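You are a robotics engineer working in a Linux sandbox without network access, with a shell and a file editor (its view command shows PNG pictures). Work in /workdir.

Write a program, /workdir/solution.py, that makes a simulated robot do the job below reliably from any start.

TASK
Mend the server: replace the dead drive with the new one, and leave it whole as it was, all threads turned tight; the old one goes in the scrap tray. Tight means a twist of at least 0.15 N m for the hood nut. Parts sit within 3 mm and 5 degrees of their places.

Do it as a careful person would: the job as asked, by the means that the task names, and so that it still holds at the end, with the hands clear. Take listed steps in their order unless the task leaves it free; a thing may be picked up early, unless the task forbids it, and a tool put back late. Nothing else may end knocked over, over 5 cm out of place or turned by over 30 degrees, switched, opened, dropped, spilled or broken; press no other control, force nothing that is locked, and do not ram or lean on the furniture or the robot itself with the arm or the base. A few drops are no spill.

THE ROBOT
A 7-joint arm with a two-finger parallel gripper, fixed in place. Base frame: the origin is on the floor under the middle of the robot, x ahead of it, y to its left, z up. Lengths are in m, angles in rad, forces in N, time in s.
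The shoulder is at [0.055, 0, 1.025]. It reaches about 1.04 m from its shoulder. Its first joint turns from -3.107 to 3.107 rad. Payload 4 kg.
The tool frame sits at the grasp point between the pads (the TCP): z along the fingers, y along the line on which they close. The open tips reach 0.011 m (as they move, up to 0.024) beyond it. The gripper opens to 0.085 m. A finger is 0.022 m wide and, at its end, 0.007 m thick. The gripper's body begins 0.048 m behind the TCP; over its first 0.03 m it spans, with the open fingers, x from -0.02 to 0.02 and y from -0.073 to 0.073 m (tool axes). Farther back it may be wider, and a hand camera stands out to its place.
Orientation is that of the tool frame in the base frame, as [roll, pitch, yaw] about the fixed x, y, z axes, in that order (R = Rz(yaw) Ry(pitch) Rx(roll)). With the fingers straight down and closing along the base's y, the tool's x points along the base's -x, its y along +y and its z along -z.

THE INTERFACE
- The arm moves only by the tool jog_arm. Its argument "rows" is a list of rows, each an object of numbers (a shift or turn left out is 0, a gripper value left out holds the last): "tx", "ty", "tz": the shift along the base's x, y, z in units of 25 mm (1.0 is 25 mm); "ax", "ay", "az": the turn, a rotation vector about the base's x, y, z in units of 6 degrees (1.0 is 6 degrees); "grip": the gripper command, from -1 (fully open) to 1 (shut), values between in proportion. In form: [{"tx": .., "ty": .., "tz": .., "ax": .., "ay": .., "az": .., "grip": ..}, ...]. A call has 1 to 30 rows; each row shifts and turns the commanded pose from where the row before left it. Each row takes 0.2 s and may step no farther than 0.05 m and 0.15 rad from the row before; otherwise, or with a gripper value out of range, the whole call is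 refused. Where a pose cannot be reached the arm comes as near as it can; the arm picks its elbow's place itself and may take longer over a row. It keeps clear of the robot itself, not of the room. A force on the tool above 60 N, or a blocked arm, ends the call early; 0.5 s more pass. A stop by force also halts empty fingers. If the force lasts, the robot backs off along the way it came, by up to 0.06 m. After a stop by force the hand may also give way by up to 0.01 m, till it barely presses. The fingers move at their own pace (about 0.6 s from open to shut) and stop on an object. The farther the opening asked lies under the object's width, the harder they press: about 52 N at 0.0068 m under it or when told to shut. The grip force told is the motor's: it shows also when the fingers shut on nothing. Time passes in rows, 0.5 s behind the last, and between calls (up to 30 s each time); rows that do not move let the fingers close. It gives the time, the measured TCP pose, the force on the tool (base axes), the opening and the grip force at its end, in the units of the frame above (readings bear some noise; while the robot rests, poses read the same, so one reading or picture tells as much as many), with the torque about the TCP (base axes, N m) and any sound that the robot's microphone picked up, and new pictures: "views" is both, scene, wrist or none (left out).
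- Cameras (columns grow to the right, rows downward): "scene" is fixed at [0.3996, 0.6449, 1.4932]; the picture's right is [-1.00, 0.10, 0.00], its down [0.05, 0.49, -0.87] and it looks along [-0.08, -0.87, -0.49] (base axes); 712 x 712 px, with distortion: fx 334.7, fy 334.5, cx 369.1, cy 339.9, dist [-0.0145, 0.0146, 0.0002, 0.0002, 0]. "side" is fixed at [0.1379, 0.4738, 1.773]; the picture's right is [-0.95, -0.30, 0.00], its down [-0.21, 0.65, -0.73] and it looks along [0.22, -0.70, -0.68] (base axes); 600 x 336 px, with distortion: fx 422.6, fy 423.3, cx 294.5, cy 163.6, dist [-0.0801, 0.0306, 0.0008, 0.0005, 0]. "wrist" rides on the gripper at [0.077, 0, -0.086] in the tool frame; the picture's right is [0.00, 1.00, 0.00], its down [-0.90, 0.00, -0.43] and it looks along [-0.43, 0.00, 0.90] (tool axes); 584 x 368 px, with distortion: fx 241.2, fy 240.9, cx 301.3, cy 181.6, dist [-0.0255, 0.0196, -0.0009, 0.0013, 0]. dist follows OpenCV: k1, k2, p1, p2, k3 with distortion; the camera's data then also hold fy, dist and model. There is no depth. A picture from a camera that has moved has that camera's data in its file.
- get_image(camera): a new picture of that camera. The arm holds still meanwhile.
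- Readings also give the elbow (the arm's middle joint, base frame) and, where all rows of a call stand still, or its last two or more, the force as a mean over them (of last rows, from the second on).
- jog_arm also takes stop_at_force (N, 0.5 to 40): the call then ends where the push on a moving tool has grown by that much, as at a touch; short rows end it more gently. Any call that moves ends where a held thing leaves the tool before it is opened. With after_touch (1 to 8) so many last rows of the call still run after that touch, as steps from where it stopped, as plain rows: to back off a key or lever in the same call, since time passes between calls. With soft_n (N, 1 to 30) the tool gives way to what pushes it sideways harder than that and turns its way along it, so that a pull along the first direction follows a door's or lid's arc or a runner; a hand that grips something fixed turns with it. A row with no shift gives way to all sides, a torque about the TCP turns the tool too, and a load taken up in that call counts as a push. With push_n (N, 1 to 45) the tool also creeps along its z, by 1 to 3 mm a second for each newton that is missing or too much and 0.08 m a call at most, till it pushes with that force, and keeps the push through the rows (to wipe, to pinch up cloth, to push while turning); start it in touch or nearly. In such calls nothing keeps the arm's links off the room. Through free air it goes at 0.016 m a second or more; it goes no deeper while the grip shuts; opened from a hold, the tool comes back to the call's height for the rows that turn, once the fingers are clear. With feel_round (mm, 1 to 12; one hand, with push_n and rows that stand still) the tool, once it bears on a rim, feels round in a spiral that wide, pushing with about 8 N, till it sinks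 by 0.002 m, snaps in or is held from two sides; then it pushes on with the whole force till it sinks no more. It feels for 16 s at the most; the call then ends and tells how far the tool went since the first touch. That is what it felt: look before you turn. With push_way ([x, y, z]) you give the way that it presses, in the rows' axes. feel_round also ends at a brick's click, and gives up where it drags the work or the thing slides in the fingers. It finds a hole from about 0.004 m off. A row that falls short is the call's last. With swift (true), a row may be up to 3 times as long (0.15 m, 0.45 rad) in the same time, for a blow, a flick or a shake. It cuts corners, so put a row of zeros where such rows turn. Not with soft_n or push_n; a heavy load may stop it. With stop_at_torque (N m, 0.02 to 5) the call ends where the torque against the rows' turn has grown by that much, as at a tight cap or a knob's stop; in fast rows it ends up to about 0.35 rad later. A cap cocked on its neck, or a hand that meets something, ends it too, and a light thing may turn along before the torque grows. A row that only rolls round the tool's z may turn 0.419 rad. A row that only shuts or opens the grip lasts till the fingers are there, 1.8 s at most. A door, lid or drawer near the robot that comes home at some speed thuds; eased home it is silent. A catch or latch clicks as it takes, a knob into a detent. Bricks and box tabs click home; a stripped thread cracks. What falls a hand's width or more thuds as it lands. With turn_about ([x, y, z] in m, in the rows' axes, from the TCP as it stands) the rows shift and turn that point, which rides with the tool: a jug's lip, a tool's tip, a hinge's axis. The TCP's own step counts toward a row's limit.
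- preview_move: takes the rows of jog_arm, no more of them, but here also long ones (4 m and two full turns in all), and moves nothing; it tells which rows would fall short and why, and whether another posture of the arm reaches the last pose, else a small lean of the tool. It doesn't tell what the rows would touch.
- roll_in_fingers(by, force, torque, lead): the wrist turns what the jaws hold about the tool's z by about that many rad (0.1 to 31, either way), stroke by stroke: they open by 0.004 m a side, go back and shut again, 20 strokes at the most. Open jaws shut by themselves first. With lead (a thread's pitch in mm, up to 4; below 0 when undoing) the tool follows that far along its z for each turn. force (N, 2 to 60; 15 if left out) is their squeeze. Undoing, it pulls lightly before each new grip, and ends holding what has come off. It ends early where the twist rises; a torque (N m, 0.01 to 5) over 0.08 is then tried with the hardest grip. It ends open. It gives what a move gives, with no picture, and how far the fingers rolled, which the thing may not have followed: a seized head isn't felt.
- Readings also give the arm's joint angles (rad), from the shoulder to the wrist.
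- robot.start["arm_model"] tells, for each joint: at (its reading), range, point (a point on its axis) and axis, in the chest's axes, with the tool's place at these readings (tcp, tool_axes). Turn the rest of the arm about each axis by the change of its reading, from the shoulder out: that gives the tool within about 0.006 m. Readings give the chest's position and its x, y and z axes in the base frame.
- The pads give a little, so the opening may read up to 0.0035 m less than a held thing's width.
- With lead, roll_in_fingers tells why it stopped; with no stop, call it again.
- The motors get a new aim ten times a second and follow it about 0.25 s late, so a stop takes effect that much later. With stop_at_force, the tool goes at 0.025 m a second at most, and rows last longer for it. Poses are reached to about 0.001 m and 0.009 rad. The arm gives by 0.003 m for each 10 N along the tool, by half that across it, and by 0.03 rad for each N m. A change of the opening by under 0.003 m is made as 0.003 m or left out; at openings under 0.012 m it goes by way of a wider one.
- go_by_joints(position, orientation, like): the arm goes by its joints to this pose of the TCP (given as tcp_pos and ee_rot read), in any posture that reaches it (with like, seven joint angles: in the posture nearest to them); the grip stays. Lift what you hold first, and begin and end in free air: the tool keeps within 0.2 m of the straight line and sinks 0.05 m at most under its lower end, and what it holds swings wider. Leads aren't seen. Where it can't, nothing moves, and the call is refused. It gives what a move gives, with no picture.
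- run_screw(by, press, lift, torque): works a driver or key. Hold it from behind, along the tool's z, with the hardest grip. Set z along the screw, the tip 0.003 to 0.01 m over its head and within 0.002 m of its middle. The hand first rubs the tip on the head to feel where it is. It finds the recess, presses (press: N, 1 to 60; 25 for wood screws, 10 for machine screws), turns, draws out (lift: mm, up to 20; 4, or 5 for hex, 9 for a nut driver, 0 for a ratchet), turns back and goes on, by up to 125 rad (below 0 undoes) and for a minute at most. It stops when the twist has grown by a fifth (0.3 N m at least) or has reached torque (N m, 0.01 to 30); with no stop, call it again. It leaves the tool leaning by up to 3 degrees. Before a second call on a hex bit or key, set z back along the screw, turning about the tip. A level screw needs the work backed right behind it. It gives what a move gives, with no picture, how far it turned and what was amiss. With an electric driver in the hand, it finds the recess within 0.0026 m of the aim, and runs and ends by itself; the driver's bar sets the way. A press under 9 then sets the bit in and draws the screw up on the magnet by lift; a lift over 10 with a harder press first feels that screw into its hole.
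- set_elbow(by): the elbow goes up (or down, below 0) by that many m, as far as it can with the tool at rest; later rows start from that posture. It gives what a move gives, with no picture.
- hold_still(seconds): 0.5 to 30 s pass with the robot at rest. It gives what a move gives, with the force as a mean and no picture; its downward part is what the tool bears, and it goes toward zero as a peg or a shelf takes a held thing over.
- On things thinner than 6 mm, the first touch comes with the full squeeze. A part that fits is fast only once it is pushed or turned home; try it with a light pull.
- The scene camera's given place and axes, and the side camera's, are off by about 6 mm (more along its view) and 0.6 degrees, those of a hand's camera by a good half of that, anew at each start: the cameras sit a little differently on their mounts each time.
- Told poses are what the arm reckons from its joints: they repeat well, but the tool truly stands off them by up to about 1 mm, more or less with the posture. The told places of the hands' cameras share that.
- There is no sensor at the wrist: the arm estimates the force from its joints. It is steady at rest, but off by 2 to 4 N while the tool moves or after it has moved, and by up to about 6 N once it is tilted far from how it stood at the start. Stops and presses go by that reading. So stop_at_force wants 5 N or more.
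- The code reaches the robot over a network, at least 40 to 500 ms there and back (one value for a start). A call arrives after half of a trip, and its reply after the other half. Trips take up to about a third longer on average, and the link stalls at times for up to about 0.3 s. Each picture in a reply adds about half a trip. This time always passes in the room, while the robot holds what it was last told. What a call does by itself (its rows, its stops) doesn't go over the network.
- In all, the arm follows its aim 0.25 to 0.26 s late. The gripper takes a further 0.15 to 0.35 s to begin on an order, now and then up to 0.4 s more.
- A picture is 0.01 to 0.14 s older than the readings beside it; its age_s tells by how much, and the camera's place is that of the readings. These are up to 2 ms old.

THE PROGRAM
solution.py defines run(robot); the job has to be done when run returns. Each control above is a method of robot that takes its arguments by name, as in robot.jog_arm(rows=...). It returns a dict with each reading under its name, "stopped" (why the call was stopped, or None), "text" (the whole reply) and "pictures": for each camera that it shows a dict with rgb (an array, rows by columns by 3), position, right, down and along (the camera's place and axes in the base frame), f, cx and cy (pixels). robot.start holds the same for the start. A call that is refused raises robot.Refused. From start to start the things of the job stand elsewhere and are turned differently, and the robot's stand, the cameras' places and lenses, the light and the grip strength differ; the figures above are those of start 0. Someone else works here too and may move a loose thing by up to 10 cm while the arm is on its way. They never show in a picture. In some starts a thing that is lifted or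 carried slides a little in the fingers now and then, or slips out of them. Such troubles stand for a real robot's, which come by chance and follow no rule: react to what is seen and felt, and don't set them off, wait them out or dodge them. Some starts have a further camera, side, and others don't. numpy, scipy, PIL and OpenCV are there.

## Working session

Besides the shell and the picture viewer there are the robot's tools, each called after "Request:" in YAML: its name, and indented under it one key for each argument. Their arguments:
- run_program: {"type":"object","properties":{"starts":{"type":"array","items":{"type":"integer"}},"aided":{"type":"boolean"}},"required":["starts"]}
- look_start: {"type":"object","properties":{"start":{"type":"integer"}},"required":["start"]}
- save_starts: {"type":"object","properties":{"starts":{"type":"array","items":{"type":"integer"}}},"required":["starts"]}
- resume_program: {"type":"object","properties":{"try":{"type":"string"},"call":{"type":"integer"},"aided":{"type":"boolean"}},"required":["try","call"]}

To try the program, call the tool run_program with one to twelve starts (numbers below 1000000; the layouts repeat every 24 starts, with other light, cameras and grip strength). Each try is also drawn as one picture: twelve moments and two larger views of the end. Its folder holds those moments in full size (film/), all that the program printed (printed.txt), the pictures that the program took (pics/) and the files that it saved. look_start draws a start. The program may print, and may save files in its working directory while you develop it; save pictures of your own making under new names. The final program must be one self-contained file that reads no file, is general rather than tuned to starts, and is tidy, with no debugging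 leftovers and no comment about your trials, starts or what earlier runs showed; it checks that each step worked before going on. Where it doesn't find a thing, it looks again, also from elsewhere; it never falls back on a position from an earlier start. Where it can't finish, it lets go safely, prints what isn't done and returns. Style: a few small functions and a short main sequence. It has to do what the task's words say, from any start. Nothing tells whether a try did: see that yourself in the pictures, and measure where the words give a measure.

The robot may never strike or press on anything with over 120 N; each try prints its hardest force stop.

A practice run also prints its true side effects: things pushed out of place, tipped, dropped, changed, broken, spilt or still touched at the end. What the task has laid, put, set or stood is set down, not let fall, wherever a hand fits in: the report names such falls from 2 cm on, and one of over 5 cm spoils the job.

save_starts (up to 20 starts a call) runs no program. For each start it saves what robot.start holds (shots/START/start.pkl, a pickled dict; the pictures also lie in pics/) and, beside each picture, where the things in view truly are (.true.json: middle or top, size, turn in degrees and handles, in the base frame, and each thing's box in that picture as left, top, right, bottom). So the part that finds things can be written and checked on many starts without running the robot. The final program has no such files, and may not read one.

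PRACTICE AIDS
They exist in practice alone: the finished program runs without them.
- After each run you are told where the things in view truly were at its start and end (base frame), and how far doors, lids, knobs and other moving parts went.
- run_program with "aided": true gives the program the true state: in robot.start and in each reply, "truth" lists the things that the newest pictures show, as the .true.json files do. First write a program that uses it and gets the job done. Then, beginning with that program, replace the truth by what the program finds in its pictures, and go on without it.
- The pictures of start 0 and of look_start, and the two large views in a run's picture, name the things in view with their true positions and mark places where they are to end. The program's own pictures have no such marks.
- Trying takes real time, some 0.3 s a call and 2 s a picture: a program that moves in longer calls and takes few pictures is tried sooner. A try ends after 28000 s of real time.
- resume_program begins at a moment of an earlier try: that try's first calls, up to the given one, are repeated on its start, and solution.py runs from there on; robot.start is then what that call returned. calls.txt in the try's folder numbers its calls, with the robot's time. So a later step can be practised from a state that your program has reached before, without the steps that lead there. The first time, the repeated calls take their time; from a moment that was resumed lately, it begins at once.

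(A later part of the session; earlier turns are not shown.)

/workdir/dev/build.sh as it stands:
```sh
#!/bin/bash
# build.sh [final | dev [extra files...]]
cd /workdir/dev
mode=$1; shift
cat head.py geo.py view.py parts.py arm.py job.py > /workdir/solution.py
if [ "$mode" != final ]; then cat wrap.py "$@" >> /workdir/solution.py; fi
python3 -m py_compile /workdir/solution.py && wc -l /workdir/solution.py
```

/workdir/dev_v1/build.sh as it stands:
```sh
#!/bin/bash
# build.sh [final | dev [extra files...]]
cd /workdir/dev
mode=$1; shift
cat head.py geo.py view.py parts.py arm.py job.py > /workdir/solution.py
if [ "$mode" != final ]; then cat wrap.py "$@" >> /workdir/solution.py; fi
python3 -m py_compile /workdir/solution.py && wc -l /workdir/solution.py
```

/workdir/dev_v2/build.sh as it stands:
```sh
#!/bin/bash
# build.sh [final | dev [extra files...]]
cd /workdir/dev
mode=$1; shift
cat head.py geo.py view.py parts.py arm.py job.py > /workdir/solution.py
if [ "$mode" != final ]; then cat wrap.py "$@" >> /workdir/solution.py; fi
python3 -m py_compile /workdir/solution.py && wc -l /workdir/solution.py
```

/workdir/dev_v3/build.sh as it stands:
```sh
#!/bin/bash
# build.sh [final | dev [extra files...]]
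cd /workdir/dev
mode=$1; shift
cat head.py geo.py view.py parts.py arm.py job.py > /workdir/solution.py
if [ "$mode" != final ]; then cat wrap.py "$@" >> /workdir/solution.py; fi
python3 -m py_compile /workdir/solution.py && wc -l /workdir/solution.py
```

```bash
cd /workdir && dev/build.sh dev && python3 dev/lint.py
```

```text
1885 /workdir/solution.py
undefined set()
unused set()
attr? set()
long [] 1689
```

Request:
run_program:
  starts: [86,87,97,98,99,100,101,102,103,104,105,106]
  aided: true

```text
start 86: the program ran to its end; ended at 1829 s after 645 calls; force stops 0; side effects: none; picture: runs/046_start86/film.png
truly, at the start (base frame, m): server case middle [0.421, 0.535, 0.811], turned 0.0 degrees; server hood middle [0.421, 0.535, 0.856], turned 0.0 degrees; new drive middle [0.631, 0.556, 0.801], turned 0.0 degrees; hood nut middle [0.357, 0.535, 0.878], turned 0.0 degrees; hood nut middle [0.485, 0.535, 0.878], turned 0.0 degrees; scrap tray top [0.181, 0.564, 0.744], turned 0.0 degrees; scrap tray middle [0.181, 0.564, 0.757], turned 0.0 degrees
truly, at the end (base frame, m): server case middle [0.419, 0.535, 0.811], turned 0.0 degrees; server hood middle [0.42, 0.536, 0.856], turned 0.0 degrees; new drive middle [0.431, 0.535, 0.81], turned 0.0 degrees; hood nut middle [0.483, 0.535, 0.878], turned -10.0 degrees; hood nut middle [0.355, 0.535, 0.878], turned -50.0 degrees; dead drive middle [0.18, 0.553, 0.751], turned -91.0 degrees; scrap tray top [0.181, 0.565, 0.744], turned 0.0 degrees; scrap tray middle [0.181, 0.565, 0.757], turned 0.0 degrees; spare drive tray middle [0.631, 0.555, 0.752], turned 0.0 degrees; server leaflet middle [0.465, 0.864, 0.873], turned 12.0 degrees
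#341 try_best: the new drive slipped out of the fingers
The server is mended.

start 87: the program ran to its end; ended at 1799 s after 612 calls; force stops 0; side effects: none; picture: runs/046_start87/film.png
truly, at the start (base frame, m): server case middle [0.405, -0.576, 0.811], turned -139.0 degrees; server hood middle [0.405, -0.576, 0.856], turned -139.0 degrees; new drive middle [0.177, -0.672, 0.801], turned -135.0 degrees; hood nut middle [0.453, -0.534, 0.878], turned -139.0 degrees; hood nut middle [0.356, -0.618, 0.878], turned -139.0 degrees; scrap tray top [0.502, -0.361, 0.744], turned -135.0 degrees; spare drive tray middle [0.177, -0.672, 0.752], turned -135.0 degrees
truly, at the end (base frame, m): server case middle [0.402, -0.577, 0.811], turned -139.0 degrees; server hood middle [0.403, -0.577, 0.856], turned -139.0 degrees; new drive middle [0.393, -0.585, 0.81], turned -139.0 degrees; hood nut middle [0.354, -0.619, 0.878], turned -141.0 degrees; hood nut middle [0.451, -0.535, 0.878], turned -73.0 degrees; dead drive middle [0.496, -0.353, 0.751], turned 132.0 degrees; scrap tray top [0.502, -0.361, 0.744], turned -135.0 degrees; server leaflet middle [0.545, -0.685, 0.873], turned -136.0 degrees; scrap tray middle [0.502, -0.361, 0.757], turned -135.0 degrees; spare drive tray middle [0.177, -0.672, 0.752], turned -135.0 degrees
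The server is mended.

start 97: the program ran to its end; ended at 1865 s after 692 calls; force stops 0; side effects: none; picture: runs/046_start97/film.png
truly, at the start (base frame, m): server case middle [0.39, -0.606, 0.811], turned -127.0 degrees; server hood middle [0.39, -0.606, 0.856], turned -127.0 degrees; new drive middle [0.212, -0.707, 0.801], turned -135.0 degrees; hood nut middle [0.429, -0.555, 0.878], turned -127.0 degrees; hood nut middle [0.351, -0.657, 0.878], turned -127.0 degrees; scrap tray top [0.537, -0.396, 0.744], turned -135.0 degrees
truly, at the end (base frame, m): server case middle [0.391, -0.606, 0.811], turned -128.0 degrees; server hood middle [0.392, -0.606, 0.856], turned -128.0 degrees; new drive middle [0.384, -0.616, 0.81], turned -128.0 degrees; hood nut middle [0.352, -0.657, 0.878], turned 27.0 degrees; hood nut middle [0.43, -0.556, 0.878], turned 59.0 degrees; dead drive middle [0.531, -0.389, 0.751], turned 133.0 degrees; scrap tray top [0.537, -0.396, 0.744], turned -135.0 degrees; server leaflet middle [0.528, -0.792, 0.873], turned -129.0 degrees; spare drive tray middle [0.211, -0.706, 0.752], turned -135.0 degrees; scrap tray middle [0.537, -0.396, 0.757], turned -135.0 degrees
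#441 line_up: the hood is no longer where it was seen
The server is mended.

start 98: the program ran to its end; ended at 2263 s after 953 calls; force stops 0; side effects: none; picture: runs/046_start98/film.png
truly, at the start (base frame, m): server case middle [0.459, -0.485, 0.811], turned -136.0 degrees; server hood middle [0.459, -0.485, 0.856], turned -136.0 degrees; new drive middle [0.247, -0.601, 0.801], turned -135.0 degrees; hood nut middle [0.505, -0.44, 0.878], turned -136.0 degrees; hood nut middle [0.414, -0.53, 0.878], turned -136.0 degrees; scrap tray top [0.573, -0.29, 0.744], turned -135.0 degrees; scrap tray middle [0.573, -0.29, 0.757], turned -135.0 degrees
truly, at the end (base frame, m): server case middle [0.459, -0.485, 0.811], turned -136.0 degrees; server hood middle [0.459, -0.485, 0.856], turned -136.0 degrees; new drive middle [0.451, -0.494, 0.81], turned -136.0 degrees; hood nut middle [0.505, -0.441, 0.878], turned -169.0 degrees; hood nut middle [0.414, -0.53, 0.879], turned -104.0 degrees; dead drive middle [0.567, -0.283, 0.751], turned 133.0 degrees; scrap tray top [0.573, -0.29, 0.744], turned -135.0 degrees; server leaflet middle [0.541, -0.686, 0.873], turned -137.0 degrees; scrap tray middle [0.573, -0.29, 0.757], turned -135.0 degrees; spare drive tray middle [0.247, -0.601, 0.752], turned -135.0 degrees
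#167 lower: the nut slipped out of the fingers
#566 line_up: the nut slipped out of the fingers
#604 line_up: the nut lies upside down
#683 try_best: the nut slipped out of the fingers
#774 find: the nut is not to be seen
The server is mended.

start 99: the program ran to its end; ended at 2071 s after 824 calls; force stops 0; side effects: none; picture: runs/046_start99/film.png
truly, at the start (base frame, m): server case middle [0.476, -0.543, 0.811], turned -123.0 degrees; server hood middle [0.476, -0.543, 0.856], turned -123.0 degrees; new drive middle [0.318, -0.601, 0.801], turned -135.0 degrees; hood nut middle [0.511, -0.49, 0.878], turned -123.0 degrees; hood nut middle [0.44, -0.597, 0.878], turned -123.0 degrees; scrap tray top [0.643, -0.29, 0.744], turned -135.0 degrees
truly, at the end (base frame, m): server case middle [0.477, -0.543, 0.811], turned -124.0 degrees; server hood middle [0.477, -0.544, 0.856], turned -123.0 degrees; new drive middle [0.47, -0.553, 0.81], turned -124.0 degrees; hood nut middle [0.441, -0.596, 0.878], turned 140.0 degrees; hood nut middle [0.512, -0.49, 0.878], turned 174.0 degrees; dead drive middle [0.638, -0.282, 0.751], turned 132.0 degrees; scrap tray top [0.643, -0.29, 0.744], turned -135.0 degrees; spare drive tray middle [0.318, -0.601, 0.752], turned -135.0 degrees; server leaflet middle [0.704, -0.638, 0.873], turned -121.0 degrees; scrap tray middle [0.643, -0.29, 0.757], turned -135.0 degrees
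#149 try_best: the nut slipped out of the fingers
#247 lift: the hood slipped out of the fingers
#454 line_up: the hood is no longer where it was seen
#620 line_up: the nut lies upside down
#669 try_best: the nut slipped out of the fingers
The server is mended.

start 100: the program ran to its end; ended at 1685 s after 533 calls; force stops 0; side effects: none; picture: runs/046_start100/film.png
truly, at the start (base frame, m): server case middle [0.2, -0.618, 0.811], turned -168.0 degrees; server hood middle [0.2, -0.618, 0.856], turned -168.0 degrees; new drive middle [-0.05, -0.55, 0.801], turned 180.0 degrees; hood nut middle [0.262, -0.605, 0.878], turned -168.0 degrees; hood nut middle [0.137, -0.632, 0.878], turned -168.0 degrees; scrap tray top [0.4, -0.56, 0.744], turned 180.0 degrees
truly, at the end (base frame, m): server case middle [0.199, -0.618, 0.811], turned -168.0 degrees; server hood middle [0.2, -0.618, 0.856], turned -169.0 degrees; new drive middle [0.188, -0.621, 0.81], turned -168.0 degrees; hood nut middle [0.262, -0.605, 0.878], turned 63.0 degrees; hood nut middle [0.137, -0.632, 0.878], turned -74.0 degrees; dead drive middle [0.4, -0.549, 0.751], turned -90.0 degrees; scrap tray top [0.4, -0.56, 0.744], turned -180.0 degrees; server leaflet middle [0.128, -0.829, 0.873], turned -174.0 degrees; scrap tray middle [0.4, -0.56, 0.757], turned -180.0 degrees; spare drive tray middle [-0.05, -0.55, 0.752], turned -180.0 degrees
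The server is mended.

start 101: the program ran to its end; ended at 1697 s after 620 calls; force stops 0; side effects: none; picture: runs/046_start101/film.png
truly, at the start (base frame, m): server case middle [0.405, -0.596, 0.811], turned -124.0 degrees; server hood middle [0.405, -0.596, 0.856], turned -124.0 degrees; new drive middle [0.212, -0.707, 0.801], turned -135.0 degrees; hood nut middle [0.441, -0.543, 0.878], turned -124.0 degrees; hood nut middle [0.37, -0.649, 0.878], turned -124.0 degrees; scrap tray top [0.537, -0.396, 0.744], turned -135.0 degrees; scrap tray middle [0.537, -0.396, 0.757], turned -135.0 degrees
truly, at the end (base frame, m): server case middle [0.408, -0.596, 0.811], turned -124.0 degrees; server hood middle [0.407, -0.595, 0.856], turned -124.0 degrees; new drive middle [0.401, -0.606, 0.81], turned -124.0 degrees; hood nut middle [0.372, -0.649, 0.878], turned -145.0 degrees; hood nut middle [0.444, -0.543, 0.878], turned -176.0 degrees; dead drive middle [0.544, -0.401, 0.751], turned -6.0 degrees; scrap tray top [0.538, -0.397, 0.744], turned -135.0 degrees; server leaflet middle [0.61, -0.729, 0.873], turned -141.0 degrees; scrap tray middle [0.538, -0.397, 0.757], turned -135.0 degrees; spare drive tray middle [0.212, -0.707, 0.752], turned -135.0 degrees
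The server is mended.

start 102: the program ran to its end; ended at 6487 s after 4125 calls; force stops 0; side effects: array thumb nut0 on the floor; picture: runs/046_start102/film.png
truly, at the start (base frame, m): server case middle [0.328, -0.495, 0.811], turned -135.0 degrees; server hood middle [0.328, -0.495, 0.856], turned -135.0 degrees; new drive middle [0.194, -0.658, 0.801], turned -135.0 degrees; hood nut middle [0.373, -0.45, 0.878], turned -135.0 degrees; hood nut middle [0.283, -0.541, 0.878], turned -135.0 degrees; scrap tray top [0.518, -0.345, 0.744], turned -135.0 degrees; scrap tray middle [0.518, -0.345, 0.757], turned -135.0 degrees
truly, at the end (base frame, m): server case middle [0.328, -0.495, 0.811], turned -135.0 degrees; server hood middle [0.328, -0.495, 0.856], turned -135.0 degrees; new drive middle [0.32, -0.504, 0.81], turned -135.0 degrees; hood nut middle [-0.03, -1.658, 0.011], turned -88.0 degrees; hood nut middle [0.649, -0.364, 0.751], turned 46.0 degrees; dead drive middle [0.512, -0.338, 0.751], turned 133.0 degrees; scrap tray top [0.518, -0.345, 0.744], turned -135.0 degrees; scrap tray middle [0.518, -0.345, 0.757], turned -135.0 degrees
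 to be seen
#942 line_up: the nut is no longer where it was seen
#1025 find: the nut is not to be seen
#1088 find: the nut is not to be seen
#1143 line_up: the nut is no longer where it was seen
#1224 find: the nut is not to be seen
#1294 find: the nut is not to be seen
#1344 line_up: the nut is no longer where it was seen
#1424 find: the nut is not to be seen
#1496 find: the nut is not to be seen
#1574 find: the nut is not to be seen
#1574 find_nut: no loose nut is to be seen
#1663 find: the nut is not to be seen
#1739 find: the nut is not to be seen
#1790 line_up: the nut is no longer where it was seen
#1871 find: the nut is not to be seen
#1947 find: the nut is not to be seen
#1958 line_up: the nut is no longer where it was seen
#2029 find: the nut is not to be seen
#2107 find: the nut is not to be seen
#2160 line_up: the nut is no longer where it was seen
#2247 find: the nut is not to be seen
#2322 find: the nut is not to be seen
#2336 line_up: the nut is no longer where it was seen
#2406 find: the nut is not to be seen
#2481 find: the nut is not to be seen
#2496 line_up: the nut is no longer where it was seen
#2585 find: the nut is not to be seen
#2657 find: the nut is not to be seen
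#2676 take: the fingers missed the nut
#2750 find: the nut is not to be seen
#2831 find: the nut is not to be seen
#2864 try_best: the hand has no way there
#2945 find: the nut is not to be seen
#3024 find: the nut is not to be seen
#3041 line_up: the nut is no longer where it was seen
#3108 find: the nut is not to be seen
#3160 line_up: the arm can't get to a place
#3165 line_up: the nut is no longer where it was seen
#3239 find: the nut is not to be seen
#3311 find: the nut is not to be seen
#3392 find: the nut is not to be seen
#3392 find_nut: no loose nut is to be seen
#3457 find: the nut is not to be seen
#3530 find: the nut is not to be seen
#3608 find: the nut is not to be seen
#3608 find_nut: no loose nut is to be seen
#3689 find: the nut is not to be seen
#3768 find: the nut is not to be seen
#3849 find: the nut is not to be seen
#3849 find_nut: no loose nut is to be seen
#3920 find: the nut is not to be seen
#3967 line_up: the nut is no longer where it was seen
#4038 find: the nut is not to be seen
#4111 find: the nut is not to be seen
#4123 line_up: the nut is no longer where it was seen
Could not screw the first nut tight: the nut is no longer where it was seen. Not done: screw the first nut tight, screw the second nut tight, put the server back in its place.

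start 103: the program ran to its end; ended at 1756 s after 650 calls; force stops 0; side effects: none; picture: runs/046_start103/film.png
truly, at the start (base frame, m): server case middle [0.406, -0.604, 0.811], turned -124.0 degrees; server hood middle [0.406, -0.604, 0.856], turned -124.0 degrees; new drive middle [0.212, -0.707, 0.801], turned -135.0 degrees; hood nut middle [0.442, -0.551, 0.878], turned -124.0 degrees; hood nut middle [0.37, -0.658, 0.878], turned -124.0 degrees; scrap tray top [0.537, -0.396, 0.744], turned -135.0 degrees
truly, at the end (base frame, m): server case middle [0.407, -0.604, 0.811], turned -124.0 degrees; server hood middle [0.407, -0.605, 0.856], turned -124.0 degrees; new drive middle [0.4, -0.614, 0.81], turned -124.0 degrees; hood nut middle [0.371, -0.657, 0.878], turned -148.0 degrees; hood nut middle [0.443, -0.551, 0.878], turned 157.0 degrees; dead drive middle [0.531, -0.388, 0.751], turned 133.0 degrees; scrap tray top [0.537, -0.396, 0.744], turned -135.0 degrees; scrap tray middle [0.537, -0.396, 0.757], turned -135.0 degrees; spare drive tray middle [0.211, -0.706, 0.752], turned -135.0 degrees; server leaflet middle [0.544, -0.82, 0.873], turned -129.0 degrees
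The server is mended.

start 104: the program ran to its end; ended at 1614 s after 607 calls; force stops 0; side effects: none; picture: runs/046_start104/film.png
truly, at the start (base frame, m): server case middle [0.246, -0.562, 0.811], turned 164.0 degrees; server hood middle [0.246, -0.562, 0.856], turned 164.0 degrees; new drive middle [0.0, -0.5, 0.801], turned 180.0 degrees; hood nut middle [0.307, -0.579, 0.878], turned 164.0 degrees; hood nut middle [0.184, -0.545, 0.878], turned 164.0 degrees; scrap tray top [0.45, -0.51, 0.744], turned 180.0 degrees
truly, at the end (base frame, m): server case middle [0.246, -0.562, 0.811], turned 164.0 degrees; server hood middle [0.247, -0.562, 0.856], turned 163.0 degrees; new drive middle [0.234, -0.558, 0.81], turned 164.0 degrees; hood nut middle [0.307, -0.58, 0.878], turned 107.0 degrees; hood nut middle [0.184, -0.544, 0.878], turned -135.0 degrees; dead drive middle [0.45, -0.499, 0.751], turned -89.0 degrees; scrap tray top [0.45, -0.51, 0.744], turned -180.0 degrees; server leaflet middle [0.226, -0.777, 0.873], turned -176.0 degrees; scrap tray middle [0.45, -0.51, 0.757], turned -180.0 degrees; spare drive tray middle [0.0, -0.5, 0.752], turned 180.0 degrees
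#53 calibrate: the pictures of the hood don't agree
#408 line_up: the hood is no longer where it was seen
The server is mended.

start 105: the program ran to its end; ended at 1592 s after 538 calls; force stops 0; side effects: none; picture: runs/046_start105/film.png
truly, at the start (base frame, m): server case middle [0.273, -0.537, 0.811], turned -180.0 degrees; server hood middle [0.273, -0.537, 0.856], turned -180.0 degrees; new drive middle [0.05, -0.45, 0.801], turned 180.0 degrees; hood nut middle [0.337, -0.537, 0.878], turned -180.0 degrees; hood nut middle [0.209, -0.537, 0.878], turned -180.0 degrees; scrap tray top [0.5, -0.46, 0.744], turned 180.0 degrees; spare drive tray middle [0.05, -0.45, 0.752], turned 180.0 degrees
truly, at the end (base frame, m): server case middle [0.273, -0.537, 0.811], turned -180.0 degrees; server hood middle [0.272, -0.537, 0.856], turned 180.0 degrees; new drive middle [0.261, -0.537, 0.81], turned -180.0 degrees; hood nut middle [0.337, -0.537, 0.878], turned 77.0 degrees; hood nut middle [0.209, -0.537, 0.878], turned -29.0 degrees; dead drive middle [0.501, -0.45, 0.751], turned -93.0 degrees; scrap tray top [0.5, -0.46, 0.744], turned -180.0 degrees; server leaflet middle [0.308, -0.731, 0.873], turned 173.0 degrees; spare drive tray middle [0.05, -0.45, 0.752], turned 180.0 degrees; scrap tray middle [0.5, -0.46, 0.757], turned -180.0 degrees
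The server is mended.

start 106: the program ran to its end; ended at 1554 s after 538 calls; force stops 0; side effects: none; picture: runs/046_start106/film.png
truly, at the start (base frame, m): server case middle [0.151, -0.58, 0.811], turned 174.0 degrees; server hood middle [0.151, -0.58, 0.856], turned 174.0 degrees; new drive middle [-0.008, -0.504, 0.801], turned -179.0 degrees; hood nut middle [0.215, -0.586, 0.878], turned 174.0 degrees; hood nut middle [0.088, -0.574, 0.878], turned 174.0 degrees; scrap tray top [0.442, -0.51, 0.744], turned -179.0 degrees
truly, at the end (base frame, m): server case middle [0.151, -0.58, 0.811], turned 174.0 degrees; server hood middle [0.151, -0.58, 0.856], turned 174.0 degrees; new drive middle [0.139, -0.579, 0.81], turned 174.0 degrees; hood nut middle [0.215, -0.587, 0.878], turned -33.0 degrees; hood nut middle [0.088, -0.574, 0.878], turned 115.0 degrees; dead drive middle [0.444, -0.5, 0.751], turned -94.0 degrees; scrap tray top [0.442, -0.51, 0.744], turned -179.0 degrees; spare drive tray middle [-0.008, -0.503, 0.752], turned -179.0 degrees; server leaflet middle [0.156, -0.784, 0.873], turned 173.0 degrees; scrap tray middle [0.442, -0.51, 0.757], turned -179.0 degrees
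The server is mended.
```

```bash
cd /workdir; ls; ls dev; wc -l dev/{head,geo,view,parts,arm,job,wrap}.py; cp -r dev dev_v7 2>/dev/null; ls runs | tail -14
```

```text
__pycache__
data
dev
dev_v1
dev_v2
dev_v3
dev_v4
dev_v5
dev_v6
dump.py
mont.py
pics
runs
shots
solution.py
start0
arm.py
at.sh
build.sh
drops.py
dropset.py
e1.py
e10.py
e11.py
e12.py
e2.py
e3.py
e4.py
e5.py
e6.py
e7.py
e8.py
e9.py
ed.py
geo.py
head.py
job.py
l.sh
lib0.py
lint.py
m.py
mk_nuts.py
mk_sets.py
moves.py
p.py
parts.py
seq.sh
slides.py
steps.py
t1.py
t10.py
t11.py
t12.py
t13.py
t14.py
t2.py
t20.py
t21.py
t22.py
t23.py
t24.py
t25.py
t26.py
t3.py
t30.py
t31.py
t32.py
t33.py
t34.py
t35.py
t36.py
t37.py
t38.py
t39.py
t4.py
t40.py
t41.py
t42.py
t43.py
t44.py
t45.py
t46.py
t47.py
t48.py
t49.py
t5.py
t50.py
t51.py
t52.py
t53.py
t54.py
t55.py
t56.py
t57.py
t58.py
t59.py
t6.py
t60.py
t61.py
t62.py
t63.py
t64.py
t65.py
t66.py
t67.py
t68.py
t69.py
t7.py
t70.py
t71.py
t72.py
t73.py
t74.py
t75.py
t76.py
t77.py
t78.py
t79.py
t8.py
t80.py
t81.py
t82.py
t83.py
t84.py
t85.py
t86.py
t87.py
t9.py
tl.sh
util.py
view.py
wrap.py
x_drops.py
x_hood.py
x_inj.py
x_nut.py
x_nut2.py
x_nut3.py
x_nut4.py
    1 dev/head.py
  137 dev/geo.py
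  218 dev/view.py
  315 dev/parts.py
  225 dev/arm.py
  790 dev/job.py
  199 dev/wrap.py
 1885 total
045_start95
045_start96
046_start100
046_start101
046_start102
046_start103
046_start104
046_start105
046_start106
046_start86
046_start87
046_start97
046_start98
046_start99
```

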